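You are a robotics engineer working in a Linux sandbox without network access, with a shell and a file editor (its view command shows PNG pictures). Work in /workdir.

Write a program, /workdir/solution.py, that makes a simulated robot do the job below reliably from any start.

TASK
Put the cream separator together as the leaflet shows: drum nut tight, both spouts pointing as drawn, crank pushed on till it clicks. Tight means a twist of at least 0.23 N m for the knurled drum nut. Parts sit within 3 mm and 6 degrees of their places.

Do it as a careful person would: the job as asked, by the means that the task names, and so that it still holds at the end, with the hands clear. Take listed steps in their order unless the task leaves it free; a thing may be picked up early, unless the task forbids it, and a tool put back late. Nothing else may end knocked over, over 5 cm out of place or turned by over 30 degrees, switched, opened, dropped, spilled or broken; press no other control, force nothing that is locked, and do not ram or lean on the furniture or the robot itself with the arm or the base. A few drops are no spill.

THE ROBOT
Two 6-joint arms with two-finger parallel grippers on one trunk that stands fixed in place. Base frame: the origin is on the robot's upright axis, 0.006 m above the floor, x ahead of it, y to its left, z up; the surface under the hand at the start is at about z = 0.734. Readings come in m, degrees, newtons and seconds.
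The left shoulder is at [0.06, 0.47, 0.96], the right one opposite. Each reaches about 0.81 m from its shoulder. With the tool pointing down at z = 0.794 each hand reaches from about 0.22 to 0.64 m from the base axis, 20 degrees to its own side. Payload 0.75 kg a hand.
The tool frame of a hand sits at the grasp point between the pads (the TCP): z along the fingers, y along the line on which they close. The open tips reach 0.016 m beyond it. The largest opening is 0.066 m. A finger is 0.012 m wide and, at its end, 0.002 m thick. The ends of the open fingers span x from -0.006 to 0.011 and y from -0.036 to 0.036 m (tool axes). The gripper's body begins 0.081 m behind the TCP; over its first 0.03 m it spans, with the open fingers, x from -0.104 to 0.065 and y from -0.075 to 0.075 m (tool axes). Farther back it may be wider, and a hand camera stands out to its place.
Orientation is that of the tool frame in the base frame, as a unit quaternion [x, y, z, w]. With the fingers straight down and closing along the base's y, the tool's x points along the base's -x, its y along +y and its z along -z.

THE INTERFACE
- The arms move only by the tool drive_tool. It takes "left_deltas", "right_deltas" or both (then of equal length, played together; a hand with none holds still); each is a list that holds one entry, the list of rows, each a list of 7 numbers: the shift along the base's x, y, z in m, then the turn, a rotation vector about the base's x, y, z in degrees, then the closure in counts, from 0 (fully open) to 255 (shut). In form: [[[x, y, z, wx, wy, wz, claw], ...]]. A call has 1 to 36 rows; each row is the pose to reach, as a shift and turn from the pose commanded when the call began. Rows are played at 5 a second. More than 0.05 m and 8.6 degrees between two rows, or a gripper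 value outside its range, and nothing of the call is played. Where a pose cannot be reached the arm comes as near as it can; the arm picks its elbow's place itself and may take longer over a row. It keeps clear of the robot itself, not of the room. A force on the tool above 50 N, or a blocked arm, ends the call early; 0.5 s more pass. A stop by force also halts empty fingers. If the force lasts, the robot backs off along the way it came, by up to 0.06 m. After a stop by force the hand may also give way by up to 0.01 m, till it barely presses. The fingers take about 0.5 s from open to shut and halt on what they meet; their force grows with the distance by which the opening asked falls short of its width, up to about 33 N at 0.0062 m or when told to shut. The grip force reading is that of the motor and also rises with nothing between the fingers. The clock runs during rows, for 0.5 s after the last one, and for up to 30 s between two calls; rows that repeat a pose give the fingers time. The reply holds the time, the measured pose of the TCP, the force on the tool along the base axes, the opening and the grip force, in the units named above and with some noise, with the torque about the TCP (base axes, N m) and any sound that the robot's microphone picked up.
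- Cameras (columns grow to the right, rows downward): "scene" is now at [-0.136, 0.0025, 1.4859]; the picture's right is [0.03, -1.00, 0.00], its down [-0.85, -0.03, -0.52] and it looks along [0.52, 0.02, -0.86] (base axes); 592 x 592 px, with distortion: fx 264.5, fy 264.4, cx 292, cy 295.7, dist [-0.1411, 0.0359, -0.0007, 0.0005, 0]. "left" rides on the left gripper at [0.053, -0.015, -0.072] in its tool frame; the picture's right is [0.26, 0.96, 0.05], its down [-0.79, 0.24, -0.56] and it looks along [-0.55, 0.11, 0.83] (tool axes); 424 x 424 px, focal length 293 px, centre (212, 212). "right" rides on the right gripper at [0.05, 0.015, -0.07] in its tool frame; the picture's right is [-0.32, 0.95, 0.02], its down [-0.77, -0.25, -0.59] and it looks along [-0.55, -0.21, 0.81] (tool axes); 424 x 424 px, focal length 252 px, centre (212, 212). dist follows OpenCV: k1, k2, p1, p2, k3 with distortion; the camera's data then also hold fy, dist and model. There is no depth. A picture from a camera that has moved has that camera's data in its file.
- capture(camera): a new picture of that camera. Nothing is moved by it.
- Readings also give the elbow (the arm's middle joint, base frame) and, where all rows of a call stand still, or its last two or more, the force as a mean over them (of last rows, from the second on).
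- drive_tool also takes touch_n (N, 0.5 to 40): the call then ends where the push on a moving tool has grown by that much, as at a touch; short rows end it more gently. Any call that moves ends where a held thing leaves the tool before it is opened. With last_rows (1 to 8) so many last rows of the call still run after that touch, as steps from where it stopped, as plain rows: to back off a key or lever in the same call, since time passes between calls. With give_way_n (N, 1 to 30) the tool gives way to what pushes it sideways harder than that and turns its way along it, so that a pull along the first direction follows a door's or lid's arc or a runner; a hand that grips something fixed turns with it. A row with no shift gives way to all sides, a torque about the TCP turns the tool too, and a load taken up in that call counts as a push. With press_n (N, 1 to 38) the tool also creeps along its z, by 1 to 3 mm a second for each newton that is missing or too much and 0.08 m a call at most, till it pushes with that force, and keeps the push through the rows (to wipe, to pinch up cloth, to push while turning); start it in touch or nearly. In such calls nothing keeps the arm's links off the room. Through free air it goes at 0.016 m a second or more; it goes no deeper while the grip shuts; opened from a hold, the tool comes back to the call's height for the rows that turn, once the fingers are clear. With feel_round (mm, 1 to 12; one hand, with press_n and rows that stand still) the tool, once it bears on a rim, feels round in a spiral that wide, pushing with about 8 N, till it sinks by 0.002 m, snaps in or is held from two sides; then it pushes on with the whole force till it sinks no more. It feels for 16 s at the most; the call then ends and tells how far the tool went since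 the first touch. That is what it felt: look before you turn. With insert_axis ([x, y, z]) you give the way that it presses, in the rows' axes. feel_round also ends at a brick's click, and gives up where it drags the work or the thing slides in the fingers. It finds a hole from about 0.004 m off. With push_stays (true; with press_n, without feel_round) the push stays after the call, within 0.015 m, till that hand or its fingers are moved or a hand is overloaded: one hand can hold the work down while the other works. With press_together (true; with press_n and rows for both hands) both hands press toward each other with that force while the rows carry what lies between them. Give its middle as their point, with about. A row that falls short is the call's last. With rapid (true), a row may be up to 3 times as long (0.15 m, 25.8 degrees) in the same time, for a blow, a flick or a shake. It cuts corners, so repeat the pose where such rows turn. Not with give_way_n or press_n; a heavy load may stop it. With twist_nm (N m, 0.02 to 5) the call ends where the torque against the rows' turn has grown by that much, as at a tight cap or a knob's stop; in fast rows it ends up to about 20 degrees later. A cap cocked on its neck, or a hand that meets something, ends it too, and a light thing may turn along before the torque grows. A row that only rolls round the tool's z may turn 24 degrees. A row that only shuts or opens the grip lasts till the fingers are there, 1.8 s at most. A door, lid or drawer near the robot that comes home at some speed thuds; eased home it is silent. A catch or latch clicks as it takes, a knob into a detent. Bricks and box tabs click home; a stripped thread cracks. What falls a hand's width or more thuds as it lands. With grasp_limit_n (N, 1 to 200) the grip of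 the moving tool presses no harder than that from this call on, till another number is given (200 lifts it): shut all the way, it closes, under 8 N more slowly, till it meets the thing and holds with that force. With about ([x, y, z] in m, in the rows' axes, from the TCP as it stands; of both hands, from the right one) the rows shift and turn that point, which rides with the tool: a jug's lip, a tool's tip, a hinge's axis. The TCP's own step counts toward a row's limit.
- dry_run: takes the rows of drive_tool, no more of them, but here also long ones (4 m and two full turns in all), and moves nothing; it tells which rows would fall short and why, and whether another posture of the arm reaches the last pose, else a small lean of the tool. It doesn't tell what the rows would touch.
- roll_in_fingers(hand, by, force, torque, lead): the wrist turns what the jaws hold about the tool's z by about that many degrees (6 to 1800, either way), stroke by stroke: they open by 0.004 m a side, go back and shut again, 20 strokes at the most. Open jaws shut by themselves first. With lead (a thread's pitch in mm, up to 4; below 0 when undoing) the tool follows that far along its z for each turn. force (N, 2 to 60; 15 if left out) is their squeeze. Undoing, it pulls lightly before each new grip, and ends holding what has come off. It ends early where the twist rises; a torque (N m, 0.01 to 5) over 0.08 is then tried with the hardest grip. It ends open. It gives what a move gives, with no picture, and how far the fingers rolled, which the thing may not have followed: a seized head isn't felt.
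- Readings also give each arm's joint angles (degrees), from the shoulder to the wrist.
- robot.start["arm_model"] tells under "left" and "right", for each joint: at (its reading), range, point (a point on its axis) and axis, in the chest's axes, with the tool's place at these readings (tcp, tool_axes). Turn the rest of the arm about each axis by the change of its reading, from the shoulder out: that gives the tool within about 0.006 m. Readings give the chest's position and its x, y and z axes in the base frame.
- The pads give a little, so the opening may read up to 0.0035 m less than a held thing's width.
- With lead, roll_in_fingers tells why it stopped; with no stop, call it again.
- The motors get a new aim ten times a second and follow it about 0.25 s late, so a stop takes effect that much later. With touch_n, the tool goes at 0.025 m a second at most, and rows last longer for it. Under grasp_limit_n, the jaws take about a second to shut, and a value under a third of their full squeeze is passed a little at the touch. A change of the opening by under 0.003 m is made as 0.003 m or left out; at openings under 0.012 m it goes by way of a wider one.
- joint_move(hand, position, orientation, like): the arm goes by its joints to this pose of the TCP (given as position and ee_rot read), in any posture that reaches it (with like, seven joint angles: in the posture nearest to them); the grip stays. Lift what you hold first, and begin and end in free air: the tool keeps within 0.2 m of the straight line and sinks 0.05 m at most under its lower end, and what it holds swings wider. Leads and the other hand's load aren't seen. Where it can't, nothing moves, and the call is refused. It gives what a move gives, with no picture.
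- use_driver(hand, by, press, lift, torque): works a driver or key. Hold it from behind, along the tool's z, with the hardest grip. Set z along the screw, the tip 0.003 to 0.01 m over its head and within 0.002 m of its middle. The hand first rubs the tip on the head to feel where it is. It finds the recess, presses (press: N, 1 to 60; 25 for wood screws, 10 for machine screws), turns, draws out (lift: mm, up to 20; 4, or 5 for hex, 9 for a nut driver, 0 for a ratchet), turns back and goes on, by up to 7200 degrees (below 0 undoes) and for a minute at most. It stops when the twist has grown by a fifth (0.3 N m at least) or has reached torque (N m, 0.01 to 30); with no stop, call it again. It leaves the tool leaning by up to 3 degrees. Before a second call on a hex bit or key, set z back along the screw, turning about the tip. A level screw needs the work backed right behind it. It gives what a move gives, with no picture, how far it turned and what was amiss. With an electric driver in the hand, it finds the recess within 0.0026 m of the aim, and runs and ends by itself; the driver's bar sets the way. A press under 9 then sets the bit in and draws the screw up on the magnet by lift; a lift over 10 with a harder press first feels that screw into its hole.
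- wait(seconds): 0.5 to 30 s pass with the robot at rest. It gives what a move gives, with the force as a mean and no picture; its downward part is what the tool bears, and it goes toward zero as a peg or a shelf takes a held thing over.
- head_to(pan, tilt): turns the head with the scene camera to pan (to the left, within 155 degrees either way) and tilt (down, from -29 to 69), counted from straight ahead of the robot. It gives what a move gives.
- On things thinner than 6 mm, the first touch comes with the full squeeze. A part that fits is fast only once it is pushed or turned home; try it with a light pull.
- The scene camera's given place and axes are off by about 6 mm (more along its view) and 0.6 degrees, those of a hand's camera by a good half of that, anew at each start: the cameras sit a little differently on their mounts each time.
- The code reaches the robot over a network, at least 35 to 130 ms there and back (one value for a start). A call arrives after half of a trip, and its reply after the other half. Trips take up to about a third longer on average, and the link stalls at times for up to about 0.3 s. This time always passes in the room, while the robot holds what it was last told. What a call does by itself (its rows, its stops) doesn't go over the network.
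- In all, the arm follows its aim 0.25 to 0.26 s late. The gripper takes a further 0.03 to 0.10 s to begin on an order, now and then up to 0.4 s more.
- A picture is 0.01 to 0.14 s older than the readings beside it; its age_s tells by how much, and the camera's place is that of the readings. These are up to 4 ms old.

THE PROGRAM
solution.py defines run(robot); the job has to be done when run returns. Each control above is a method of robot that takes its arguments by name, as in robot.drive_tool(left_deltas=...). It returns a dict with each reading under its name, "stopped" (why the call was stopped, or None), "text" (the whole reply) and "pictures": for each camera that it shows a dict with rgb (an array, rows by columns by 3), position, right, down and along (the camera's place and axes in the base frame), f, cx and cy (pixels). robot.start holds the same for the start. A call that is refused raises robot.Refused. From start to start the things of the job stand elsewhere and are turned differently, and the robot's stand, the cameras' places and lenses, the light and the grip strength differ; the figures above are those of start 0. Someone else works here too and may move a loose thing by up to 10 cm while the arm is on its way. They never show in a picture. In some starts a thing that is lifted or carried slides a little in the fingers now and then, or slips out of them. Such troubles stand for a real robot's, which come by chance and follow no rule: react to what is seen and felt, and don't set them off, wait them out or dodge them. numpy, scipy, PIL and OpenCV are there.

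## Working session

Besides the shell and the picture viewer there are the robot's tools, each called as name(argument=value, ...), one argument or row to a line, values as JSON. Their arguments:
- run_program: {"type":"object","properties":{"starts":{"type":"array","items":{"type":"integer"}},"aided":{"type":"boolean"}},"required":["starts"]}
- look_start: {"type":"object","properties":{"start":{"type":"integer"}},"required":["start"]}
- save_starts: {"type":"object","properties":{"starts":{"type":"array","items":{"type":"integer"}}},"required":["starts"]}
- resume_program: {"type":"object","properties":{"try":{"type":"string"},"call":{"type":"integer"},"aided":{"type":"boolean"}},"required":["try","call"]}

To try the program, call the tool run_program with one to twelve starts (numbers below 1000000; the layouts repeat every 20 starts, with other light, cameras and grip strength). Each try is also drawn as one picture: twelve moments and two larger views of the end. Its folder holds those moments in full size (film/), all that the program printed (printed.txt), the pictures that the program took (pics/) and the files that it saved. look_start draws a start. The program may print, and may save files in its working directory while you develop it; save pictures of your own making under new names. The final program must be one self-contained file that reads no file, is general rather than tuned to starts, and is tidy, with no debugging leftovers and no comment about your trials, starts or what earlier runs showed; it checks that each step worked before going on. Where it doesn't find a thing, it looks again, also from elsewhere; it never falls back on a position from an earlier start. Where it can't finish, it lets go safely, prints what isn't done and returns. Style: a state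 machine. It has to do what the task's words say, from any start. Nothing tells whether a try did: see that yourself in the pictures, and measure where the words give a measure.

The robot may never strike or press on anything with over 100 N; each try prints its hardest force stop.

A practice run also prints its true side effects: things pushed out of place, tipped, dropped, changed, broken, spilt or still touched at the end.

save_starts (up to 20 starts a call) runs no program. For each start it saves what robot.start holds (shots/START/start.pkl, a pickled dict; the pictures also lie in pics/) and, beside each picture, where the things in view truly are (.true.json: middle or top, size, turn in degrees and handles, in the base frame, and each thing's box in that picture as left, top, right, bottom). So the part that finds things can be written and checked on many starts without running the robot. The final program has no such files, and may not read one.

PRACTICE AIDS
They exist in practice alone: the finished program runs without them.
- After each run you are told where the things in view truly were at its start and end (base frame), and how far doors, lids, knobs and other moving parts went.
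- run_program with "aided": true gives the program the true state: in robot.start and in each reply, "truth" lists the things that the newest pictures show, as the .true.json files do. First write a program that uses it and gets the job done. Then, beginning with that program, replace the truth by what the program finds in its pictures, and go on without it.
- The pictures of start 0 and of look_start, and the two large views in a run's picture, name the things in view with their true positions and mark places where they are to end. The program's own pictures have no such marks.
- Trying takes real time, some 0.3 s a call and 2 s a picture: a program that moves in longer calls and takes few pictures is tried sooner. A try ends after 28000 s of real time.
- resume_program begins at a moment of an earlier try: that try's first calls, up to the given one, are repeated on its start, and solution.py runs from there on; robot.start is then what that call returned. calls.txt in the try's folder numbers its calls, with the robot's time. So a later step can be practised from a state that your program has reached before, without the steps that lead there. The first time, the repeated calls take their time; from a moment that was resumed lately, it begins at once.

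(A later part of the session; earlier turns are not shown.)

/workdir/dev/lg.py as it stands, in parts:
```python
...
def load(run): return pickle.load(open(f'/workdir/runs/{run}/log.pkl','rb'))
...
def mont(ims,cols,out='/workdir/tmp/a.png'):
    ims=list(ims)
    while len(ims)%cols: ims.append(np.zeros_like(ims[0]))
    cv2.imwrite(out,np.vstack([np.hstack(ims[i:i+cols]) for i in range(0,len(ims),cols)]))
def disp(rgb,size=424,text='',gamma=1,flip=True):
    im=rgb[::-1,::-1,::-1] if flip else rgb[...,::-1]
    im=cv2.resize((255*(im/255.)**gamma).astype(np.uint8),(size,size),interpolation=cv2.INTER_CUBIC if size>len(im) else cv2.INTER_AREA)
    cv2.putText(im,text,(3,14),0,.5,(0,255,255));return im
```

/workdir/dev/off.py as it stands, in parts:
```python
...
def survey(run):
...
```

```bash
cd /workdir && cat src/c_shapes.py src/d_view.py
```

```text
# ---------------------------------------------------------------- shapes

class Lathe:
    """A solid of revolution. The profile is (radius, height) in mm, counter-clockwise round the material;
    the corners listed in smooth show no edge of their own."""

    def __init__(self, profile, smooth=(), origin=(0, 0, 0), axis=Z):
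        self.frame = Pose(np.array(origin) * MM, between(Z, axis))
        self.corner = np.array(profile) * MM
        self.side = np.roll(self.corner, -1, axis=0) - self.corner
        self.normal = unit(self.side[:, ::-1] * [1, -1])
        self.smooth = np.isin(np.arange(len(profile)), smooth)
        middle = (self.corner[:, 1].min() + self.corner[:, 1].max()) / 2
        self.centre = self.frame(Z * middle)
        self.radius = np.linalg.norm(self.corner - [0, middle], axis=1).max()

    def outline(self, eye, step):
        """Points on the edges and contours that face the eye, and their tangents."""
        e = self.frame.local(eye)
        (r, z), n = self.corner.T, self.normal
        away, bearing = np.hypot(e[0], e[1]) + 1e-9, np.arctan2(e[1], e[0])
        level = n[:, 0] * r + n[:, 1] * (z - e[2])
        i, share = spread(np.where(r > MM, np.clip(2 * np.pi * r / step, 12, 160), 0))
        phase = 2 * np.pi * share
        before, after = (n[k, 0] * away * np.cos(phase) > level[k] for k in (i - 1, i))
        seen = np.where(self.smooth[i], before != after, before | after)
        i, phase = i[seen], phase[seen]
        grazing = level / (n[:, 0] * away + 1e-12)
        j, share = spread(np.where((abs(grazing) < 1) & (r + np.roll(r, -1) > 0),
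                                   np.linalg.norm(self.side, axis=1) / step + 0.5, 0))
        flank = self.corner[j] + share[:, None] * self.side[j]
        rz = np.vstack([self.corner[i], flank, flank])
        phase = bearing + np.concatenate([phase, np.arccos(grazing[j]), -np.arccos(grazing[j])])
        cos, sin = np.cos(phase), np.sin(phase)
        slope = np.vstack([np.zeros((len(i), 2)), unit(self.side[j]), unit(self.side[j])])
        round_ = np.arange(len(phase)) < len(i)
        tangent = np.c_[slope[:, 0] * cos - round_ * sin, slope[:, 0] * sin + round_ * cos, slope[:, 1]]
        return self.frame(np.c_[rz[:, 0] * cos, rz[:, 0] * sin, rz[:, 1]]), tangent @ self.frame.R.T

    def hides(self, points, eye):
        p, e = self.frame.local(points), self.frame.local(eye)
        u, far = unit(e - p), np.linalg.norm(e - p, axis=1)[:, None]
        rise = np.where(abs(self.side[:, 1]) < 1e-5, 1e-5, self.side[:, 1])
        above = p[:, 2:] - self.corner[:, 1]
        r0, r1 = self.corner[:, 0] + self.side[:, 0] / rise * above, self.side[:, 0] / rise * u[:, 2:]
        a = (u[:, :2] ** 2).sum(1)[:, None] - r1 ** 2 + 1e-15
        b = (u[:, :2] * p[:, :2]).sum(1)[:, None] - r0 * r1
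        square = b * b - a * ((p[:, :2] ** 2).sum(1)[:, None] - r0 ** 2)
        t = (np.sqrt(np.maximum(square, 0)) * np.array([1, -1])[:, None, None] - b) / a
        share = (above + t * u[:, 2:]) / rise
        return ((square > 0) & (t > 1.2 * MM) & (t < far) & (share >= 0) & (share <= 1)).any((0, 2))

    def distance(self, points):
        p = self.frame.local(points)
        d = np.c_[np.hypot(p[:, 0], p[:, 1]), p[:, 2]][:, None] - self.corner
        share = np.clip((d * self.side).sum(2) / (self.side ** 2).sum(1), 0, 1)
        gap = np.linalg.norm(d - share[..., None] * self.side, axis=2).min(1)
        level = d[..., 1] / (self.side[:, 1] + 1e-12)
        inside = ((level >= 0) & (level < 1) & (level * self.side[:, 0] > d[..., 0])).sum(1) % 2
        return np.where(inside, -gap, gap)


class Box:
    """A block between two corners, in mm."""

    def __init__(self, low, high):
        self.ends = np.array([low, high]) * MM
        self.centre = self.ends.mean(0)
        self.radius = np.linalg.norm(self.ends[1] - self.centre)

    def outline(self, eye, step):
        faces = np.array([eye < self.ends[0], eye > self.ends[1]])
        points, tangents = [np.zeros((0, 3))], [np.zeros((0, 3))]
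        for k, u, v in np.ndindex(3, 2, 2):
            i, j = (k + 1) % 3, (k + 2) % 3
            if faces[u, i] or faces[v, j]:
                length = self.ends[1, k] - self.ends[0, k]
                share = spread([length / step + 0.5])[1]
                line = np.zeros((len(share), 3))
                line[:, k], line[:, i], line[:, j] = self.ends[0, k] + share * length, self.ends[u, i], self.ends[v, j]
                points.append(line)
                tangents.append(np.tile(np.eye(3)[k], (len(share), 1)))
        return np.vstack(points), np.vstack(tangents)

    def hides(self, points, eye):
        t = (self.ends[:, None] - points) / (unit(eye - points) + 1e-12)
        enter, leave = t.min(0).max(1), t.max(0).min(1)
        return (leave > enter + 1e-5) & (leave > 1.2 * MM) & (enter < np.linalg.norm(eye - points, axis=1))

    def distance(self, points):
        d = abs(points - self.centre) - (self.ends[1] - self.centre)
        return np.linalg.norm(np.maximum(d, 0), axis=1) + np.minimum(d.max(1), 0)


def spread(counts):
    """For so many samples on each of several pieces: the piece of each sample and its place (0..1) on it."""
    counts = np.asarray(counts).astype(int)
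    piece = np.repeat(np.arange(len(counts)), counts)
    return piece, (np.arange(len(piece)) - (np.cumsum(counts) - counts)[piece] + 0.5) / counts[piece]


def rod(radius, length, origin, axis, smooth=(1,)):
    return Lathe([(0, 0), (radius, 0), (radius, length), (0, length)], smooth, origin, axis)


def spout(height, floor, hole, outlet):
    wall = [(53, 0), (56, 0), (56, 7), (62, 7), (62, height), (57.3, height), (57.3, floor), (hole, floor + 2.6),
            (hole, floor), (53, floor - 2)]
    return [Lathe(wall, (0, 2, 8, 9)), rod(8.5, 64, (61.5, 0, outlet), (1, 0, -0.1), (1, 2)),
            rod(8.4, 25, (124.7, 0, outlet - 5.5), (1, 0, -1))]


# The maker's sizes. A given machine is a few percent larger or smaller throughout: that scale is measured.
SHAPES = {
    "body": [Lathe([(0, 11), (57.9, 11), (50.6, 31.3), (43.2, 63.8), (61, 109), (61, 125.2), (56.9, 125.2),
                    (56.9, 117.6), (40.3, 117.6), (40.3, 133.4), (31, 133.4), (31, 137.2), (29.9, 138.4),
                    (7, 138.4), (7, 225.3), (6, 226.3), (0, 226.3)], (2, 3, 4, 11, 14)),
             Box((-64, -74, 0), (64, 74, 10)),
             Lathe([(0, 50), (21.2, 50), (21.2, 63.7), (11.9, 70), (5.2, 70), (5.2, 88), (0, 88)], (1, 2, 3),
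                   (0, 0, 94.3), -Y)]
            + [rod(5.1, 4, (x, y, 11), Z) for x in (-52.2, 52.2) for y in (-62.1, 62.1)],
    "ring": [Lathe([(31.7, 0), (39, 0), (39, 4), (31.7, 4)])],
    "carrier": [Lathe([(7.3, 0), (29, 0), (16, 18.5), (10.6, 18.5), (10.6, 63), (9.5, 67), (7.3, 67)], (4,))],
    "disc": [Lathe([(15, 16), (28, 0), (29, 0), (29, 2.9), (16.1, 18.7), (11.1, 18.7), (11.1, 16)], (0, 1, 3, 6))],
    "top disc": [Lathe([(15, 16), (28, 0), (29, 0), (29, 3), (16, 18.8), (14.8, 18.8), (14.8, 29.8), (11.2, 29.8),
                        (11.2, 16)], (0, 1, 3, 8))],
    "cover": [Lathe([(32, 0), (38, 0), (38, 40), (18.6, 68.4), (18.6, 78), (7.2, 78), (7.2, 72), (16, 66), (32, 40)],
                    (0, 2, 3, 6, 7, 8))],
    "nut": [Lathe([(7.2, 0), (15.3, 0), (15.3, 12.9), (7.2, 12.9)])],
    "milk spout": spout(70, 49.1, 40.8, 54.9),
    "cream spout": spout(56, 24.9, 30, 31.3),
    "chamber": [Lathe([(4.9, 0), (56, 0), (56, 7), (62, 7), (62, 42), (58.2, 42), (58.2, 9.1), (53.9, 9.1), (53.9, 3.5),
                       (29.6, 3.5), (29.6, 10.5), (26.9, 10.5), (26.9, 3), (4.9, 3)], (0, 2))],
    "float": [Lathe([(0, 0), (24, 0), (24, 20.5), (20, 25), (0, 25)])],
    "tank": [Lathe([(7.2, 0), (56, 0), (56, 7), (61.7, 7), (93.9, 44.2), (100, 93), (98.1, 93), (91, 45), (58.1, 9.1),
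                    (12, 9.1), (12, 34.7), (7.3, 34.7)], (0, 2, 3, 4, 7))],
    "plug": [Lathe([(0, 0), (5.5, 0), (5.5, 88.2), (12.1, 88.2), (12.1, 105.4), (0, 105.4)])],
    "crank": [Lathe([(0, 20), (6, 20), (6, 0), (11.8, 0), (11.8, 22.9), (0, 22.9)], (1,), axis=-Y),
              Box((10, -21.6, -6.3), (84.7, -14.6, 6.3)),
              Lathe([(0, 22), (8.8, 22), (11.8, 30.4), (11.8, 75.1), (7.9, 82.1), (0, 82.1)], (2, 3), (78.5, 0, 0), -Y)],
    "peg": [rod(8.9, 34.5, (0, 0, 11.2), Z)],
    "board": [Box((-81.7, -170, 0), (81.7, 170, 11.2))],
    "cross": [Box((-44, -11, 0), (44, 11, 11)), Box((-11, -44, 0), (11, 44, 10.9))],
    "stand": [Lathe([(0, 0), (26.1, 0), (26.1, 5.9), (16, 5.9), (16, 36), (6.6, 36), (6.6, 6), (0, 6)])],
}
RESTS_AT = {"ring": 11, "disc": 24.3, "plug": 6, "crank": 11.8}  # mm over the table, as laid out
SPOUTS = ("milk spout", "cream spout")
FOOTPRINT = {kind: solids[0].corner[:, 0].max() / MM for kind, solids in SHAPES.items()
             if kind not in ("crank", "plug", "peg", "board", "cross")}


class Part:
    """A thing in the room. Its place is "table", "hand" or "machine"."""

    def __init__(self, kind, pose, scale):
        self.kind, self.pose, self.scale = kind, pose, scale
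        self.solids = SHAPES[kind]
        self.place = "table"

    def at(self, pose):
        return Part(self.kind, pose, self.scale)

    def point(self, mm):
        return self.pose(np.asarray(mm) * MM * self.scale)

    def local(self, points):
        return self.pose.local(points) / self.scale

    def outline(self, eye, step):
        points, tangents = zip(*(solid.outline(self.local(eye), step) for solid in self.solids))
        return self.pose(np.vstack(points) * self.scale), np.vstack(tangents) @ self.pose.R.T

    def hides(self, points, eye):
        p, e = self.local(points), self.local(eye)
        rays = unit(p - e)
        hidden = np.zeros(len(p), bool)
        for solid in self.solids:
            d = solid.centre - e
            near = ~hidden & (d @ d - (rays @ d) ** 2 < solid.radius ** 2)
            if near.any():
                hidden[near] = solid.hides(p[near], e)
        return hidden

    def distance(self, points, beyond=0.06):
        """From each point to the surface; far ones are only told as being beyond."""
        p = self.local(points)
        gap = np.full(len(p), beyond)
        for solid in self.solids:
            near = np.linalg.norm(p - solid.centre, axis=1) < solid.radius + beyond
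            if near.any():
                gap[near] = np.minimum(gap[near], solid.distance(p[near]) * self.scale)
        return gap


# ---------------------------------------------------------------- pictures

class View:
    """A picture of a hand camera, with the means to match outlines against it."""

    def __init__(self, arm, picture):
        self.arm, self.opening = arm, arm.opening
        self.rgb, self.focal = picture["rgb"], picture["f"]
        self.centre = np.array([picture["cx"], picture["cy"]]) - 0.5
        self.size = np.array(self.rgb.shape[1::-1])
        self.q = arm.inverse(camera_pose(picture) @ arm.mount.inv(), arm.q)
        self.nudge = np.zeros(6)
        self.locate()
        self.tones = cv2.GaussianBlur(np.sqrt(self.rgb.astype(np.float32) / 255 + 0.02), (0, 0), 0.6)
        self.free = None
        self.field = None

    def locate(self):
        pose = self.arm.tool(self.q) @ self.arm.eye()
        self.pose = pose.turned(spin(self.nudge[3:])).shifted(self.nudge[:3])

    def project(self, points):
        c = self.pose.local(points)
        return c[..., :2] / np.maximum(c[..., 2:], 1e-4) * self.focal + self.centre

    def shows(self, pixels):
        """Whether these pixels lie in the picture and beside the fingers."""
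        at = np.clip(np.round(pixels), 0, self.size - 1).astype(int)
        return self.free[at[..., 1], at[..., 0]]

    def outline(self, parts, others=(), spacing=4.0):
        """Visible outline samples of the parts: points, pixels, normals in the picture, and which part."""
        eye = self.pose.p
        pieces = [(np.zeros((0, 3)), np.zeros((0, 3)), np.zeros(0, int))]
        for k, part in enumerate(parts):
            c = self.pose.local(part.pose(part.solids[0].centre))
            if (abs(c[:2]) < c[2] * self.size / 2 / self.focal + 0.2).all():
                points, tangents = part.outline(eye, max(np.linalg.norm(c), 0.08) * spacing / self.focal)
                pieces.append((points, tangents, np.full(len(points), k)))
        points, tangents, owner = (np.concatenate(column) for column in zip(*pieces))
        keep = np.flatnonzero(self.shows(self.project(points)))
        for part in {*parts, *others}:
            keep = keep[~part.hides(points[keep], eye)]
        pixels = self.project(points[keep])
        along = unit(self.project(points[keep] + 1e-4 * tangents[keep]) - pixels)
        return points[keep], pixels, along[:, ::-1] * [1, -1], owner[keep]

    def edges(self, pixels, normals, reach):
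        """The way along each normal to the best edge within reach pixels, and that edge's weight."""
        steps = np.arange(-2 * reach - 2, 2 * reach + 3) / 2
        lines = pixels[:, None] + steps[:, None] * normals[:, None]
        aside = (normals[:, ::-1] * [1.5, -1.5])[:, None]
        tones = sum(sample(self.tones, lines + k * aside, cv2.INTER_CUBIC) for k in (-1, 0, 1)) / 3
        slope, steps = np.linalg.norm(tones[:, 2:] - tones[:, :-2], axis=2), steps[2:-2]
        a, b, c = slope[:, :-2], slope[:, 1:-1], slope[:, 2:]
        merit = np.where((b >= a) & (b > c) & self.shows(lines[:, 2:-2]), b / (b + 0.03), 0)
        merit = merit * np.exp(-0.5 * (steps / (0.6 * reach)) ** 2)
        best = np.arange(len(pixels)), merit.argmax(1)
        a, b, c = a[best], b[best], c[best]
        offset = steps[best[1]] + np.clip(0.25 * (a - c) / np.minimum(a - 2 * b + c, -1e-9), -0.5, 0.5)
        return offset, np.where(merit[best] > 0, np.clip((b - 0.008) / 0.03, 0, 1), 0)

    def grain(self, blur):
        """The direction of the edges at each pixel, as a vector of twice its angle."""
        if self.field is None:
            tones = cv2.GaussianBlur(self.tones, (0, 0), 0.6)
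            gx, gy = cv2.Sobel(tones, cv2.CV_32F, 1, 0) / 8, cv2.Sobel(tones, cv2.CV_32F, 0, 1) / 8
            self.field = np.dstack([(gx * gx - gy * gy).sum(2), 2 * (gx * gy).sum(2)])
            self.field *= (self.free / (np.linalg.norm(self.field, axis=2) + 0.012 ** 2))[..., None]
        return cv2.GaussianBlur(self.field, (0, 0), blur)

    def votes(self, part, places, others):
        """For a round part shifted to each of the places: its outline's agreement, and the share of it in sight."""
        middle = places + part.pose(part.solids[0].centre * part.scale)
        sight = self.pose.p - middle
        seen = np.flatnonzero((np.linalg.norm(sight, axis=1) < 0.6)
                              & (abs(self.project(middle) - self.centre) < self.size / 2).all(1))
        for other in others:
            seen = seen[~other.hides(middle[seen], self.pose.p)]
        dips = np.round(np.degrees(np.arcsin(unit(sight[seen])[:, 2])) / 10) * 10
        field = np.dstack([self.grain(2.0) * self.free[..., None], self.free]).astype(np.float32)
        result = np.zeros((len(places), 2))
        for dip in np.unique(dips):
            group = seen[dips == dip]
            eye = part.pose.p + 0.45 * turn(Y, -dip) @ X
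            points, tangents = part.outline(eye, 4 * MM)
            keep = np.flatnonzero(~part.hides(points, eye))
            keep = keep[np.linspace(0, len(keep) - 1, 40).astype(int)]
            toward = unit(sight[group] * [1, 1, 0])
            basis = self.pose.R.T @ np.stack([toward, np.cross(Z, toward), np.tile(Z, (len(group), 1))], axis=2)
            basis = basis.transpose(1, 0, 2).astype(np.float32)
            c = basis @ (points[keep] - part.pose.p).T.astype(np.float32)
            c += self.pose.local(places[group] + part.pose.p).T[..., None].astype(np.float32)
            t = basis @ tangents[keep].T.astype(np.float32)
            u, v = c[:2] / np.maximum(c[2], 0.01)
            du, dv = t[0] - u * t[2], t[1] - v * t[2]
            found = sample(field, np.dstack([u * self.focal + float(self.centre[0]), v * self.focal + float(self.centre[1])]))
            along = (found[..., 0] * (dv * dv - du * du) - found[..., 1] * 2 * du * dv) / (du * du + dv * dv + 1e-9)
            result[group] = np.c_[along.mean(1), found[..., 2].mean(1)]
        return result

    def pull(self, points, normals):
        """How far each sample moves along its normal, in pixels, per metre that its point moves."""
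        c = self.pose.local(points)
        return np.c_[normals, -(normals * c[:, :2]).sum(1) / c[:, 2]] * (self.focal / c[:, 2:]) @ self.pose.R.T


def sample(image, pixels, method=cv2.INTER_LINEAR):
    """The image's values at a two-dimensional array of pixel positions."""
    return cv2.remap(image, np.ascontiguousarray(pixels, np.float32), None, method, borderMode=cv2.BORDER_REPLICATE)


def doubled(normals):
    x, y = normals[..., 0], normals[..., 1]
    return np.stack([x * x - y * y, 2 * x * y], axis=-1)
```

```bash
cd /workdir && cat src/e_world.py dev/harness.py dev/x_survey.py dev/lg.py dev/off.py dev/t4.py
```

```text
# ---------------------------------------------------------------- what is known of the room

def doubt(shift_mm, turn_degrees):
    """Standard deviations of a pose; each argument is one number, or one for each axis."""
    return np.r_[np.broadcast_to(shift_mm, 3) * MM, np.radians(np.broadcast_to(turn_degrees, 3))] + 1e-7


ON_TABLE = doubt((20, 20, 0), (0, 0, 20))
ROUGH_CAMERA, STEADY_CAMERA = doubt(1.0, 0.3), doubt(0.3, 0.08)
SURE = 0.3  # the agreement with the pictures above which a part counts as found


class World:
    """The parts, their common scale, the table's height and the arms' errors, all fitted to the pictures."""

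    def __init__(self, arms):
        self.arms = arms
        self.parts = []
        self.scale, self.table = 1.0, 0.74
        self.camera = ROUGH_CAMERA

    def one(self, kind):
        return next((part for part in self.parts if part.kind == kind), None)

    def laid(self, kind, xy, yaw=0.0):
        height = self.table + RESTS_AT.get(kind, 0) * MM * self.scale
        return Part(kind, Pose([xy[0], xy[1], height], turn(Z, yaw)), self.scale)

    def fit(self, views, loose, reaches, fixed=(), calibrate=False):
        """Moves the loose parts ({part: doubt}) and the cameras till the outlines lie on the edges.
        Returns, for each part, how many of its samples are visible and how many of those found an edge."""
        parts = [*loose, *fixed]
        moved = np.zeros(6 * len(loose))
        shared = 36 if calibrate else 0
        size = shared + 6 * len(loose)
        sigma = np.concatenate([Arm.DOUBT, Arm.DOUBT, [0.05, 0.02]] * calibrate + [*loose.values(), []])
        for reach in reaches:
            wanted = np.concatenate([-self.arms[0].errors, -self.arms[1].errors, [0, 0]] * calibrate + [-moved])
            terms = [self.terms(view, parts, len(loose), shared, reach) for view in views]
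            left = [term[2] for term in terms]
            for _ in range(4):
                normal, right, own = np.diag(sigma ** -2.0), wanted / sigma ** 2, []
                for view, (lens, rest, offset, weight, _), residual in zip(views, terms, left):
                    w = weight / (1 + (residual / (0.3 * reach)) ** 2) ** 2
                    cross = (lens.T * w) @ rest
                    solved = np.linalg.solve((lens.T * w) @ lens + np.diag(self.camera ** -2.0),
                                             np.c_[lens.T @ (w * offset) - view.nudge / self.camera ** 2, cross])
                    normal = normal + (rest.T * w) @ rest - cross.T @ solved[:, 1:]
                    right = right + rest.T @ (w * offset) - cross.T @ solved[:, 0]
                    own.append(solved)
                step = np.linalg.solve(normal, right) if size else right
                nudges = [solved[:, 0] - solved[:, 1:] @ step for solved in own]
                left = [term[2] - term[0] @ nudge - term[1] @ step for term, nudge in zip(terms, nudges)]
            if calibrate:
                self.recalibrate(step[:shared])
            moved += step[shared:]
            for part, move in zip(loose, step[shared:].reshape(-1, 6)):
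                part.pose = part.pose.turned(spin(move[3:])).shifted(move[:3])
            for view, nudge in zip(views, nudges):
                view.nudge = view.nudge + nudge
                view.locate()
        tally = np.zeros((len(parts), 2))
        for view, (_, _, _, weight, owner), residual in zip(views, terms, left):
            found = weight * (abs(residual) < 0.9)
            view.match = found.sum() / (len(found) + 10)
            np.add.at(tally, owner, np.c_[np.ones(len(found)), found])
        return dict(zip(parts, tally))

    def terms(self, view, parts, count, shared, reach):
        """One view's edge offsets, and their derivatives by its camera's pose and by all other unknowns."""
        points, pixels, normals, owner = view.outline(parts, self.parts)
        offset, weight = view.edges(pixels, normals, reach) if len(points) else (np.zeros(0), np.zeros(0))
        pull = view.pull(points, normals)
        lens = -np.c_[pull, np.cross(points - view.pose.p, pull)]
        rest = np.zeros((len(points), shared + 6 * count))
        origin = np.array([part.pose.p for part in parts])[owner]
        rows = np.flatnonzero(owner < count)
        rest[rows[:, None], shared + 6 * owner[rows, None] + np.arange(6)] = np.c_[pull, np.cross(points - origin, pull)][rows]
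        if shared:
            k = 17 * self.arms.index(view.arm)
            rest[:, k:k + 17] = lens @ view.arm.eye_jacobian(view.q)
            rest[:, 34] = (pull * (points - origin * [1, 1, 0] - Z * self.table)).sum(1)
            rest[:, 35] = pull[:, 2]
        return lens, rest, offset, weight, owner

    def recalibrate(self, step):
        for k, arm in enumerate(self.arms):
            arm.errors = arm.errors + step[17 * k:17 * k + 17]
        self.scale *= 1 + step[34]
        for part in self.parts:
            part.scale = self.scale
            part.pose = part.pose.shifted(Z * (step[35] + step[34] * (part.pose.p[2] - self.table)))
        self.table += step[35]

    def find_body(self, views, guess):
        """Calibrates both arms on the bolted body, which the scene camera has placed roughly."""
        body = self.laid("body", guess)
        self.parts = [body]
        body.solids = SHAPES["body"][:1]
        views = [view for view in views if view.shows(view.project(body.point([(0, 0, 40), (0, 0, 130)]))).all()]
        for width in (44, 14):
            shifts = [self.slide(view, body, width) for view in views]
            self.absorb(views, body, shifts)
        self.fit(views, {body: ON_TABLE}, (6, 5, 4), calibrate=True)
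        body.solids = SHAPES["body"]
        turned = [body.at(Pose(body.pose.p, turn(Z, yaw))) for yaw in np.arange(-45, 45, 1.5)]
        body.pose = turned[np.argmax(self.agreement(views, turned, 1.5))].pose
        self.fit(views, {body: ON_TABLE}, (6, 5, 4, 3, 3, 2, 2), calibrate=True)
        return views

    def slide(self, view, body, width):
        """Where the body's foot and top lie in the picture: its outline is tried at all shifts up to width."""
        _, pixels, normals, _ = view.outline([body], spacing=7)
        field = view.grain(width / 20 + 0.5)
        marks = view.project(body.point([(0, 0, 30), (0, 0, 170)]))
        pivot = marks.mean(0)
        steps = np.linspace(-width, width, 37)
        shifts = np.stack(np.meshgrid(steps, steps), -1).reshape(-1, 1, 2).astype(np.float32)
        best = (-1, marks)
        for zoom in 1 + width / 600 * np.linspace(-1, 1, 5):
            for cant in width / 12 * np.linspace(-1, 1, 3):
                R = turn(Z, cant)[:2, :2]
                moved = ((pixels - pivot) @ R.T * zoom + pivot).astype(np.float32)
                score = sample(field, moved + shifts).reshape(len(shifts), -1) @ doubled(normals @ R.T).ravel().astype(np.float32)
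                if score.max() > best[0]:
                    best = (score.max(), (marks - pivot) @ R.T * zoom + pivot + shifts[score.argmax()])
        return best[1]

    def absorb(self, views, body, marks):
        """Explains where the body's foot and top were seen by the arms' errors and the body's place."""
        sigma = np.r_[Arm.DOUBT, Arm.DOUBT, 0.04, 0.01, 0.02, 0.02]
        for tolerance in (30, 15, 8, 4, 3, 3):
            points = np.repeat(body.point([(0, 0, 30), (0, 0, 170)]), 2, axis=0)
            normal = np.diag(sigma ** -2.0)
            right = -np.r_[self.arms[0].errors, self.arms[1].errors, self.scale - 1, 0, 0, 0] / sigma ** 2
            for view, seen in zip(views, marks):
                pull = view.pull(points, np.tile(np.eye(2), (2, 1)))
                rows, k = np.zeros((4, 38)), 17 * self.arms.index(view.arm)
                rows[:, k:k + 17] = -np.c_[pull, np.cross(points - view.pose.p, pull)] @ view.arm.eye_jacobian(view.q)
                rows[:, 34:] = np.c_[pull[:, 2] * (points[:, 2] - self.table), pull[:, 2], pull[:, :2]]
                miss = (seen - view.project(points[::2])).ravel()
                weight = 0.25 / (1 + (miss @ miss) / (2 * tolerance ** 2)) ** 2
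                normal, right = normal + weight * rows.T @ rows, right + weight * rows.T @ miss
            step = np.linalg.solve(normal, right)
            self.recalibrate(step)
            body.pose = body.pose.shifted([step[36], step[37], 0])
            for view in views:
                view.locate()

    def agreement(self, views, candidates, blur, others=()):
        """For each candidate, how well the pictures' edges run along its outline (0 by chance, 1 at best)."""
        total = np.zeros((len(candidates), 2))
        for view in views:
            field = view.grain(blur)
            for k, part in enumerate(candidates):
                _, pixels, normals, _ = view.outline([part], others, 5)
                if len(pixels):
                    total[k] += (sample(field, pixels[None])[0] * doubled(normals)).sum(), len(pixels)
        return total[:, 0] / (total[:, 1] + 10)

    def find(self, kind, views, centre, span, count=1):
        """Looks for parts of this kind on the table within span of centre, and enters those that it is sure of."""
        x, y = np.meshgrid(*(c + np.arange(-s, s, 4 * MM) for c, s in zip(centre, span)), indexing="ij")
        places = np.c_[x.ravel(), y.ravel(), np.zeros(x.size)]
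        model = self.laid(kind, (0, 0))
        if kind == "crank":
            score, turns = self.crank_votes(views, model, places, x.shape)
        else:
            tall = [part for part in self.parts if part.solids[0].radius > 0.05 or part.place == "hand"]
            votes = sum(view.votes(model, places, tall) for view in views)
            score, turns = votes[:, 0] / (votes[:, 1] + 0.3), np.broadcast_to(np.eye(3), (x.size, 3, 3))
        for part in self.parts:
            if part.place == "table" and part.kind in FOOTPRINT:
                score[np.linalg.norm(places[:, :2] - part.pose.p[:2], axis=1) < self.spacing(kind, part.kind)] = 0
        grid = score.reshape(x.shape).astype(np.float32)
        peaks = np.flatnonzero((grid == cv2.dilate(grid, np.ones((7, 7)))) & (grid > 0.5 * grid.max()))
        peaks = peaks[np.argsort(-score[peaks])][:count + 5]
        tried = [model.at(Pose(model.pose.p + places[k], turns[k])) for k in peaks]
        tried = sorted(((self.settle(part, views), k, part) for k, part in enumerate(tried)), reverse=True)
        note(kind="find", what=kind, tried=[(round(m, 2), np.round(p.pose.p[:2], 3)) for m, _, p in tried])
        found = []
        for merit, _, part in tried:
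            apart = all(np.linalg.norm(part.pose.p - other.pose.p) > self.spacing(kind, kind) for other in found)
            if merit > SURE and apart and len(found) < count:
                found.append(part)
        self.parts += found
        return found

    def spacing(self, a, b):
        return (FOOTPRINT.get(a, 10) + FOOTPRINT.get(b, 10) - 12) * MM * self.scale

    def crank_votes(self, views, model, places, shape):
        """Matches the crank's dark footprint, on either face and at any turn, against the table seen from above."""
        points = places + model.pose.p
        layers = []
        for view in views:
            pixels, sight = view.project(points), view.pose.p - points
            seen = view.shows(pixels) & (unit(sight)[:, 2] > 0.5)
            if seen.any():
                light = np.log(sample(view.tones, pixels.reshape(*shape, 2))[..., 1:].sum(2).ravel())
                layers.append([(light - np.median(light[seen])) * seen, seen] * unit(sight)[:, 2] ** 4)
        total, weight = np.sum(layers, axis=0) if layers else np.zeros((2, len(places)))
        dark = np.clip(-total / (weight + 1e-3), 0, 0.5).reshape(shape).astype(np.float32)
        cells = np.c_[np.mgrid[-34:35, -34:35].reshape(2, -1).T, np.zeros(69 * 69)] * 4 * MM
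        turns = np.array([turn(Z, yaw) @ turn(X, flip) for yaw in range(0, 360, 6) for flip in (0, 180)])
        scores = []
        for R in turns:
            gap = model.at(Pose(R=R)).distance(cells).reshape(69, 69)
            inside, border = gap < MM, (gap > 4 * MM) & (gap < 11 * MM)
            scores.append(cv2.filter2D(dark, -1, inside / inside.sum() - border / border.sum()).ravel())
        return np.max(scores, axis=0), turns[np.argmax(scores, axis=0)]

    def best_views(self, part, views, count=5):
        sizes = [len(view.outline([part], self.parts, 8)[0]) for view in views]
        return [views[k] for k in np.argsort(sizes)[::-1][:count] if sizes[k]]

    def settle(self, part, views):
        """Fits a part that stands on the table to the pictures that show it best; returns its agreement."""
        views = self.best_views(part, views)
        if not views:
            return 0.0
        nudges = [view.nudge for view in views]
        if part.kind in SPOUTS:
            part.solids = SHAPES[part.kind][:1]
        self.fit(views, {part: ON_TABLE}, (6, 4, 3))
        if part.kind in SPOUTS:
            pipes = [part.at(Pose(part.pose.p, turn(Z, yaw))) for yaw in range(0, 360, 3)]
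            for pipe in pipes:
                pipe.solids = pipe.solids[1:]
            part.pose, part.solids = pipes[np.argmax(self.agreement(views, pipes, 2.0, [part]))].pose, SHAPES[part.kind]
            self.fit(views, {part: ON_TABLE}, (6, 4, 3))
        merit = self.agreement(views, [part], 0.7, self.parts)[0]
        for view, nudge in zip(views, nudges):
            view.nudge = nudge
            view.locate()
        return merit


# ---- development harness
import pickle as _pickle, traceback as _tb, time as _time
_LOG = []
def note(**k): _LOG.append(k)
class _Spy:
    def __init__(s, r): s._r = r; s.start = r.start; s.Refused = r.Refused; s.n = 0
    def __getattr__(s, name):
        def call(**k):
            s.n += 1
            r = getattr(s._r, name)(**k)
            note(kind='call', n=s.n, name=name, args=k, r={a: b for a, b in r.items()})
            return r
        return call
_run = run
def run(robot):
    _LOG.clear(); note(kind='start', r=dict(robot.start)); t = _time.time()
    try: _run(_Spy(robot))
    except Exception: print(_tb.format_exc())
    _pickle.dump(_LOG, open('log.pkl', 'wb')); print('wall', round(_time.time() - t), 'cpu', round(_time.process_time()))

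def run(robot):
    arms=[Arm(robot,s) for s in('left','right')]
    def snap(name,tag):
        robot.capture(camera=name); _LOG[-1]['tag']=tag; _LOG[-1]['opening']={a.side:a.opening for a in arms}
    def park(a):
        p=a.shoulder+[.2,.08*a.sign,.19]; return Pose(p,a.attitude(p,0))
    for a in arms:
        a.sync(park(a)); a.go(a.aim)
    robot.head_to(pan=0,tilt=48); snap('scene','scene')
    p=_LOG[-1]['r']['pictures']['scene']
    x,y=np.meshgrid(np.arange(.8,.25,-.004),np.arange(.5,-.5,-.004),indexing='ij')
    W=np.dstack([x,y,x*0+.79]).reshape(-1,3);R=np.array([p['right'],p['down'],p['along']])
    uv=cv2.projectPoints((W-p['position'])@R.T,np.zeros(3),np.zeros(3),np.array([[p['f'],0,p['cx']],[0,p.get('fy',p['f']),p['cy']],[0,0,1]]),np.array(p.get('dist',[0]*5),float))[0].reshape(*x.shape,2).astype(np.float32)
    f=cv2.remap(p['rgb'],uv[...,0],uv[...,1],cv2.INTER_LINEAR).astype(np.float32)
    red=np.clip(((f[...,0]-f[...,1])/(f[...,0]+f[...,1]+10)-.15)/.2,0,1)
    b=cv2.GaussianBlur(red,(0,0),10);i,j=np.unravel_index(b.argmax(),b.shape);B=np.array([x[i,j],y[i,j],.84])
    for a in arms:
        sg=a.sign
        def look(t,az,dip,dist,cant,tag):
            # camera looks at t along heading az, dipping by dip; drawn back toward the shoulder if out of reach
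            d=turn(Z,az)@turn(Y,dip)@X
            R=turn(Z,az)@turn(Y,dip+123)
            R=turn(d,cant)@between(R@a.mount.R@[0,-.1,1],d)@R
            T=Pose(t-d*dist-R@a.mount.p,R)
            for k in range(30):
                w=T.p-a.links[2]*T.axis-a.shoulder;over=np.linalg.norm(w)-.585
                if over<.001: break
                T=T.shifted(-unit(w*[1,1,0])*over);c=T(a.mount.p)
                T=T.turned(between(T.R@a.mount.R@[0,-.1,1],t-c),c)
            if T.p[2]<1.04: T=T.shifted(Z*(1.04-T.p[2]))
            a.go(a.inverse(T)); snap(a.side,tag)
        def area(x,y,az,dip=68):
            t=np.array([x,y,.75]);look(t,heading(t-a.shoulder)+az,dip,.42,0,'area')
        h=heading(B-a.shoulder)
        for g in(255,128,0):
            if g==255: area(.36,B[1]+.48*sg,0)
            a.grip=g;a.go(a.aim,3)
            if g: snap(a.side,'finger')
        area(.62,B[1]+.46*sg,0,60)
        area(B[0]+.14,B[1]+.2*sg,25*sg,60)
        look(B,-105*sg,50,.36,0,'body')
        area(B[0]+.12,B[1],-25*sg,65)
        look(B,h-15*sg,45,.32,-30*sg,'body')
        look(B,h,68,.32,0,'body')
        look(B,h+15*sg,45,.32,30*sg,'body')
        for sw,ln in((-18,45),(18,30)):
            p=B-turn(Z,h+sw*sg)@X*.21;p[2]=1.04;a.go(a.inverse(Pose(p,turn(Z,h+sw*sg)@turn(Y,180-ln))));snap(a.side,'body')
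        look(B,0,52,.36,0,'body')
        area(.33,B[1],-20*sg,75)
        area(.35,B[1]+.24*sg,-90*sg,70)
        a.go(a.inverse(park(a)))
import pickle,cv2,numpy as np
def load(run): return pickle.load(open(f'/workdir/runs/{run}/log.pkl','rb'))
def pics(L): return [(e['args']['camera'],e.get('tag',''),e['r']['pictures'][e['args']['camera']],e) for e in L if e['kind']=='call' and e['name']=='capture']
def mont(ims,cols,out='/workdir/tmp/a.png'):
    ims=list(ims)
    while len(ims)%cols: ims.append(np.zeros_like(ims[0]))
    cv2.imwrite(out,np.vstack([np.hstack(ims[i:i+cols]) for i in range(0,len(ims),cols)]))
def disp(rgb,size=424,text='',gamma=1,flip=True):
    im=rgb[::-1,::-1,::-1] if flip else rgb[...,::-1]
    im=cv2.resize((255*(im/255.)**gamma).astype(np.uint8),(size,size),interpolation=cv2.INTER_CUBIC if size>len(im) else cv2.INTER_AREA)
    cv2.putText(im,text,(3,14),0,.5,(0,255,255));return im
import sys,glob,time,json,os
os.environ['OPENBLAS_NUM_THREADS']='1'
from lg import *
def note(**k): pass
for _f in sorted(glob.glob('/workdir/src/*.py')): exec(compile(open(_f).read(),_f,'exec'))
np.set_printoptions(linewidth=200,suppress=True,precision=2)
NAMES={'rubber sealing ring':'ring','disc carrier':'carrier','cone disc':'disc','brass top disc':'top disc','drum cover':'cover','white milk spout':'milk spout','yellow cream spout':'cream spout','float chamber':'chamber','red float':'float','milk tank':'tank'}
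class Stub:
    def __init__(s,st): s.start=st
def survey(run):
    L=load(run);R=Stub(L[0]['r']);arms=[Arm(R,s) for s in('left','right')];views=[];truth={}
    for side,tag,p,e in pics(L):
        for t in e['r'].get('truth',[]): truth[t['name'],tuple(t['centre'])]=t
        if side=='scene': scene=p;continue
        a=arms[side=='right'];a.opening=e['opening'][side];a.q=np.zeros(6);v=View(a,p);v.tag=tag;views.append(v)
    for a in arms:
        vs=[v for v in views if v.arm is a and v.tag!='finger']
        if vs[0].free is not None: continue
        m=np.percentile(np.array([v.rgb.max(2) for v in vs]),75,axis=0)<70
        m=cv2.dilate(m.astype(np.uint8),np.ones((7,7)))==0;m[:3]=m[-3:]=0;m[:,:3]=m[:,-3:]=0
        for v in vs: v.free=m
    return arms,views,scene,list(truth.values())
def guess(p):
    x,y=np.meshgrid(np.arange(.8,.25,-.004),np.arange(.5,-.5,-.004),indexing='ij')
    W=np.dstack([x,y,x*0+.79]).reshape(-1,3);R=np.array([p['right'],p['down'],p['along']])
    uv=cv2.projectPoints((W-p['position'])@R.T,np.zeros(3),np.zeros(3),np.array([[p['f'],0,p['cx']],[0,p.get('fy',p['f']),p['cy']],[0,0,1]]),np.array(p.get('dist',[0]*5),float))[0].reshape(*x.shape,2).astype(np.float32)
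    f=cv2.remap(p['rgb'],uv[...,0],uv[...,1],cv2.INTER_LINEAR).astype(np.float32)
    red=np.clip(((f[...,0]-f[...,1])/(f[...,0]+f[...,1]+10)-.15)/.2,0,1)
    b=cv2.GaussianBlur(red,(0,0),10);i,j=np.unravel_index(b.argmax(),b.shape);return np.array([x[i,j],y[i,j]])
def draw(v,parts,size=424,text='',about=None,half=None,gamma=.8,spacing=5):
    if about is None: c=v.size/2-.5;k=size/v.size[0]
    else: c=v.project(about);k=size/2/(half*v.focal/v.pose.local(about)[2])
    M=np.array([[-k,0,size/2+k*c[0]],[0,-k,size/2+k*c[1]]])
    im=cv2.warpAffine((255*(v.rgb[...,::-1]/255.)**gamma).astype(np.uint8),M,(size,size),flags=cv2.INTER_CUBIC)
    if parts:
      for u in v.outline(parts,spacing=max(2,spacing/k**.5))[1]@M[:,:2].T+M[:,2]: cv2.circle(im,tuple(map(int,np.round(u*16))),12,(0,255,0),-1,cv2.LINE_AA,4)
    cv2.putText(im,text,(3,14),0,.5,(0,255,255));return im
def fmt(e): return 'shift %s tilt %s q %s eye %s %s'%(e[:3]*1e3,np.degrees(e[3:5]),np.degrees(e[5:11]),e[11:14]*1e3,np.degrees(e[14:]))
def restore(s):
    arms,views,scene,truth=survey(f'009_start{s}');fv=[v for v in views if v.tag=='finger'];views=[v for v in views if v.tag!='finger']
    d=pickle.load(open(f'/workdir/dev/w{s}.pkl','rb'));w=World(arms);w.scale,w.table=d['s'],d['z'];w.parts=[Part(k,Pose(p,R),w.scale) for k,p,R in d['parts']];w.camera=STEADY_CAMERA
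    for a,e in zip(arms,d['err']): a.errors=e
    for v,n in zip(views,d['nudge']): v.nudge=n
    for v in views+fv: v.locate()
    return w,views,fv,truth
import off
from off import *
def nt(**k):
    if k['kind']=='find': out.append('%s %s'%(k['what'],'/'.join('%d'%(m*100) for m,p in k['tried'][:10 if k['what']=='disc' else 2])))
off.note=nt
for s in map(int,sys.argv[1:]):
    arms,views,scene,truth=survey(f'009_start{s}');views=[v for v in views if v.tag!='finger'];out=[]
    w=World(arms);g=guess(scene);t=time.time();vs=w.find_body(views,g);b=w.parts[0]
    for v in views: v.locate()
    for grp in (['tank','milk spout','cream spout','chamber','ring','float'],['disc','cover'],['carrier','top disc','stand','nut','crank']):
        for kind in grp: w.find(kind,views,(.51,b.pose.p[1]),(.34,.7),8 if kind=='disc' else 1)
        w.fit(views,{p:ON_TABLE for p in w.parts},(6,4,3,2),calibrate=True);w.camera=STEADY_CAMERA
    print(s,'t%.0f'%(time.time()-t),', '.join(out));print('   ',' '.join('%d'%(v.match*100) for v in views))
    E=[]
    for tr in truth:
        k=NAMES[tr['name']];c=np.array(tr['centre'])
        if k in SPOUTS: c-=turn(Z,tr['yaw']-90)@X*.043*w.scale
        ps=[p for p in w.parts if p.kind==k]
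        E.append(np.r_[c[:2],min(((p.pose.p-c)[:2] for p in ps),key=np.linalg.norm) if ps else [1,1]])
    E=np.array(E);A=np.vstack([np.c_[np.ones(len(E)),0*E[:,0],-E[:,1]],np.c_[0*E[:,0],np.ones(len(E)),E[:,0]]]);y=np.r_[E[:,2],E[:,3]];x=np.linalg.lstsq(A,y)[0]
    print('    vs truth',x*1e3,'max res %.1f'%(abs(y-A@x).max()*1e3),'s %.4f z %.4f'%(w.scale,w.table))
    pickle.dump(dict(parts=[(p.kind,p.pose.p,p.pose.R) for p in w.parts],s=w.scale,z=w.table,err=[a.errors for a in arms],nudge=[v.nudge for v in views]),open(f'w{s}.pkl','wb'))
```

View /workdir/start0/pics/000_scene.png

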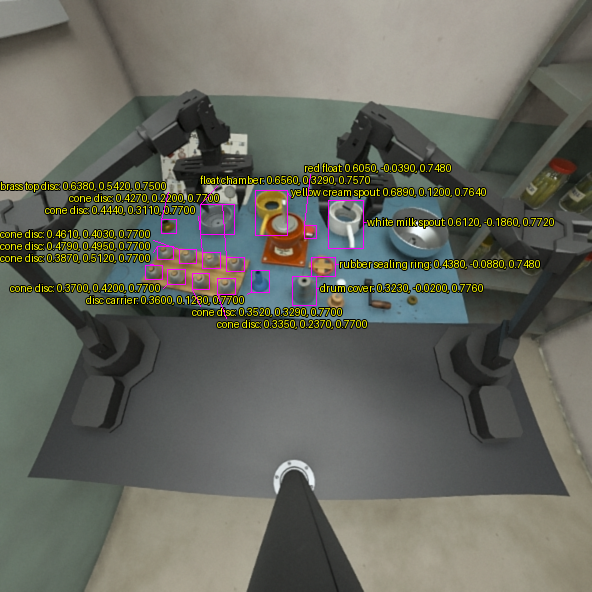

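```bash
cd /workdir && cat show.py crop.py dev/t6.py dev/t7.py dev/fake.py dev/x_grip.py; python -c "
import pickle
L=pickle.load(open('runs/005_start0/log.pkl','rb'))
print(type(L),len(L)); print([ (i,e[0] if isinstance(e,(tuple,list)) else list(e.keys())[:4]) for i,e in enumerate(L)][:5])
"; ls runs/005_start0 runs/005_start0/pics | head -20
```

```text
import sys,pickle,cv2,numpy as np
# show.py run cols scale tag...
LOG=pickle.load(open(f'{sys.argv[1]}/log.pkl','rb'));cols=int(sys.argv[2]);sc=float(sys.argv[3]);tags=sys.argv[4:]
ims=[]
for i,e in enumerate([e for e in LOG if e['kind']=='pic']):
    if e['tag'] in tags or str(i) in tags:
        im=e['pic']['rgb'][::-1,::-1,::-1] if e['side']!='scene' else e['pic']['rgb'][...,::-1]
        im=cv2.resize(im,(int(424*sc),)*2,interpolation=cv2.INTER_CUBIC)
        cv2.putText(im,f"{i} {e['tag']}",(3,14),0,0.5,(0,255,255),1); ims.append(im)
while len(ims)%cols: ims.append(np.zeros_like(ims[0]))
cv2.imwrite('tmp/a.png',np.vstack([np.hstack(ims[i:i+cols]) for i in range(0,len(ims),cols)]))
import sys,pickle,cv2,numpy as np
# crop.py run cols size  idx,x,y,half ...   (x,y in rotated picture coords)
LOG=pickle.load(open(f'{sys.argv[1]}/log.pkl','rb'));cols=int(sys.argv[2]);S=int(sys.argv[3])
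P=[e for e in LOG if e['kind']=='pic'];ims=[]
for a in sys.argv[4:]:
    i,x,y,h=map(int,a.split(','));e=P[i]
    im=e['pic']['rgb'][::-1,::-1,::-1] if e['side']!='scene' else e['pic']['rgb'][...,::-1]
    im=cv2.getRectSubPix(np.ascontiguousarray(im),(2*h,2*h),(x-.5,y-.5))
    im=(255*(im/255.)**0.75).astype(np.uint8)
    im=cv2.resize(im,(S,S),interpolation=cv2.INTER_CUBIC)
    cv2.putText(im,a,(3,14),0,0.5,(0,255,255),1); ims.append(im)
while len(ims)%cols: ims.append(np.zeros_like(ims[0]))
cv2.imwrite('tmp/a.png',np.vstack([np.hstack(ims[i:i+cols]) for i in range(0,len(ims),cols)]))
from off import *
D=[]
for s in range(10):
    L=load(f'009_start{s}')
    for side in('left','right'):
        a=Arm(Stub(L[0]['r']),side);G=[e for e in L if e['kind']=='go' and e['side']==side];rows=[]
        for p,e in zip(G,G[1:]):
            F=a.frames(e['q']);ax=[f.R@k for f,k in zip(F,(Z,Y,Y,X,Y,X))];ms=[(F[2].p+F[1].p)/2,(F[2].p+F[4].p)/2,F[6]([-.02,0,-.1])];M=[.8,.8,.9];first=[1,2,5]
            g=[sum(mm*np.cross(m-F[j].p,[0,0,-9.8])@ax[j] for m,f,mm in zip(ms,first,M) if f>=j) for j in range(6)]
            rows.append([np.degrees(e['q']-e['aim']),np.degrees(e['aim']-p['aim']),g])
        D.append(np.array(rows));out=''
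        for j in range(6):
            r,d,g=D[-1][:,:,j].T;ok=abs(d)>4;A=np.c_[-np.sign(d),g][ok][:,:1+(j in(1,2))];x=np.linalg.lstsq(A,r[ok])[0];out+=' | %s %.2f'%(x,np.std(r[ok]-A@x))
        print(s,side[0],out)
D=np.vstack(D);ims=[]
for j in range(6):
    im=np.full((400,500,3),255,np.uint8);r,d,g=D[:,:,j].T
    if j==0: g=d
    for k in np.nonzero(abs(d)>4)[0]: cv2.circle(im,(int(20+460*(g[k]-g.min())/np.ptp(g)),int(380-360*(r[k]-r.min())/np.ptp(r))),2,(255,0,0) if d[k]>0 else (0,0,255),-1)
    cv2.putText(im,'j%d x %.2f..%.2f y %.2f..%.2f'%(j,g.min(),g.max(),r.min(),r.max()),(3,14),0,.5,(0,0,0));ims.append(im)
mont(ims,3)
from off import *
w,_,_,_=restore(0);Lf,Rt=w.arms
P=pics(load('010_start0'));ims=[]
for i,pl,off,ext in((9,0,.04,0),(10,0,.005,0),(7,1,-.01,0),(12,1,-.01,0),(2,0,0,1),(0,1,0,1)):
    s,t,p,e=P[i];Rt.q=e['q']['right'];v=View(Rt,p);T=Lf.tool(e['q']['left']);eye=T.local(v.pose.p)
    k=[4,2.2][ext];a,z=np.meshgrid((np.arange(600)-300)/k,(np.arange(600)-600)/k+25)
    W=np.dstack([a,a*0+off*1e3*np.sign(eye[1]),z] if pl==0 else [a*0+off*1e3,a,z])*MM
    im=(255*(sample(v.rgb,v.project(T(W)),cv2.INTER_CUBIC)[...,::-1]/255.)**.55).astype(np.uint8).copy()
    st=[10,20][ext]
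    for g in range(-240,140,st):
        x=int(300+g*k);y=int(600+(g-25)*k);cv2.putText(im,str(g),(x-12,12),0,.35,(0,255,255));cv2.putText(im,str(g),(0,y+3),0,.35,(0,255,255))
        for h in range(-240,30,st): cv2.circle(im,(x,int(600+(h-25)*k)),1,(0,0,255) if g==0 or h==0 else (0,255,0),-1)
    print(i,eye*1e3);ims.append(im)
mont(ims,3)
import sys,pickle,os
sys.path.insert(0,'/workdir');os.chdir('/workdir/tmp')
import solution as S,numpy as np
from scipy.spatial.transform import Rotation as Rot
class Fake:
    Refused=RuntimeError
    def __init__(s,i): s.start=pickle.load(open(f'/workdir/shots/{i}/start.pkl','rb'));s.r=dict(s.start);s.rows=0
    def joint_move(s,hand,position,orientation,**k): s.r[hand+'_position']=position;s.r[hand+'_ee_rot']=orientation;return dict(s.r)
    def head_to(s,**k): return s.r
    def capture(s,camera): return s.r
    def drive_tool(s,**k):
        for h in('left','right'):
            if h+'_deltas' in k:
                R=np.array([[0]*7]+k[h+'_deltas'][0]);s.rows+=len(R)-1
                assert np.linalg.norm(np.diff(R[:,:3],axis=0),axis=1).max()<.05
                r=Rot.from_rotvec(R[:,3:6],degrees=True);assert np.degrees((r[1:]*r[:-1].inv()).magnitude()).max()<8.6
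                s.r[h+'_position']=s.r[h+'_position']+R[-1,:3];s.r[h+'_ee_rot']=(r[-1]*Rot.from_quat(s.r[h+'_ee_rot'])).as_quat()
        return dict(s.r)
for i in range(20):
    f=Fake(i);S.run(f);A={s:S.Arm(f,s) for s in('left','right')}
    if i in(6,17):
      print(f.rows,np.degrees(A['left'].q),np.degrees(A['right'].q),f.start['left_joint angles'],f.start['right_joint angles'])
      for e in S._LOG:
        if e['kind']=='go': print(e['side'],np.round(np.degrees(e['aim'])),np.round(A[e['side']].forward(e['aim']).p,2))

def run(robot):
    L,R=arms=[Arm(robot,s) for s in('left','right')]
    def snap(name,tag):
        robot.capture(camera=name); _LOG[-1]['tag']=tag; _LOG[-1]['opening']={a.side:a.opening for a in arms}; _LOG[-1]['q']={a.side:a.q for a in arms}
    def park(a):
        p=a.shoulder+[.2,.08*a.sign,.19]; return Pose(p,a.attitude(p,0))
    for a in arms:
        a.sync(park(a)); a.go(a.aim)
    P=np.array([.3,.12,1.0]);d=unit((P-R.shoulder)*[1,1,0]);h=heading(d)
    L.go(L.inverse(Pose(P+[0,0,.1],L.attitude(P,0))))
    for dist,z,ln,g,rolls in((.2,1.1,55,0,(0,-45,-90,-135,-180,-270)),(.1,.99,62,0,(-270,-180,-135,-90)),(.1,.99,62,255,(-90,-135,-180))):
        p=P-d*dist;p[2]=z;R.go(R.inverse(Pose(p,R.attitude(p,ln))));L.grip=g
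        for r in rolls:
            L.go(L.inverse(Pose(P,turn(Z,h+r)@turn(Y,180))),3);snap('right','g%d'%r)
<class 'list'> 220
[(0, ['kind', 'r']), (1, ['kind', 'side', 'p', 'R']), (2, ['kind', 'side', 'p', 'R']), (3, ['kind', 'side', 'p', 'R']), (4, ['kind', 'side', 'p', 'R'])]
runs/005_start0:
calls.txt
film
film.png
log.pkl
pics
printed.txt
solution.py

runs/005_start0/pics:
000_left.json
000_left.png
000_right.json
000_right.png
000_scene.json
000_scene.png
008_left.json
008_left.png
010_left.json
010_left.png
```

```bash
cd /workdir && python -c "
import pickle
for r in ('003','004','005'):
  try:
    L=pickle.load(open(f'runs/{r}_start0/log.pkl','rb'))
    print(r,[(i,e['tag']) for i,e in enumerate([e for e in L if e['kind']=='pic'])])
  except Exception as ex: print(r,ex)
"; cd dev; python - <<'E'
from off import *
arms,views,scene,truth=survey('009_start0')
mont([disp(v.rgb,300,'%d %s %s'%(i,v.arm.side,v.tag)) for i,v in enumerate(views)],6)
E
```

```text
003 [Errno 2] No such file or directory: 'runs/003_start0/log.pkl'
004 [(0, 'start'), (1, 'start'), (2, 'mid'), (3, 'l'), (4, 'r'), (5, 'cal'), (6, 'cal'), (7, 'cal'), (8, 'cal'), (9, 'cal'), (10, 'cal'), (11, 'leaflet'), (12, 'cal'), (13, 'cal'), (14, 'cal'), (15, 'cal'), (16, 'cal'), (17, 'cal')]
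005 [(0, 'disc'), (1, 'disc'), (2, 'disc'), (3, 'disc'), (4, 'disc'), (5, 'brass'), (6, 'brass'), (7, 'brass'), (8, 'brass'), (9, 'brass'), (10, 'chamber'), (11, 'chamber'), (12, 'chamber'), (13, 'chamber'), (14, 'chamber'), (15, 'yellow'), (16, 'yellow'), (17, 'yellow'), (18, 'yellow'), (19, 'carrier'), (20, 'carrier'), (21, 'carrier'), (22, 'carrier'), (23, 'body'), (24, 'body'), (25, 'body'), (26, 'body'), (27, 'body'), (28, 'body'), (29, 'body'), (30, 'spindle'), (31, 'spindle'), (32, 'seat'), (33, 'seat'), (34, 'nut'), (35, 'nut'), (36, 'nut'), (37, 'nut'), (38, 'crank'), (39, 'crank'), (40, 'crank'), (41, 'crank'), (42, 'crank'), (43, 'crank'), (44, 'crank'), (45, 'crank'), (46, 'hub'), (47, 'hub'), (48, 'hub'), (49, 'hub'), (50, 'plug'), (51, 'plug'), (52, 'plug'), (53, 'plug'), (54, 'cover'), (55, 'cover'), (56, 'cover'), (57, 'cover'), (58, 'ring'), (59, 'ring'), (60, 'ring'), (61, 'shaft'), (62, 'shaft'), (63, 'shaft'), (64, 'shaft'), (65, 'body'), (66, 'body'), (67, 'float'), (68, 'white'), (69, 'white'), (70, 'white'), (71, 'white'), (72, 'white'), (73, 'tank'), (74, 'tank'), (75, 'tank'), (76, 'tank'), (77, 'tank'), (78, 'tank')]
```

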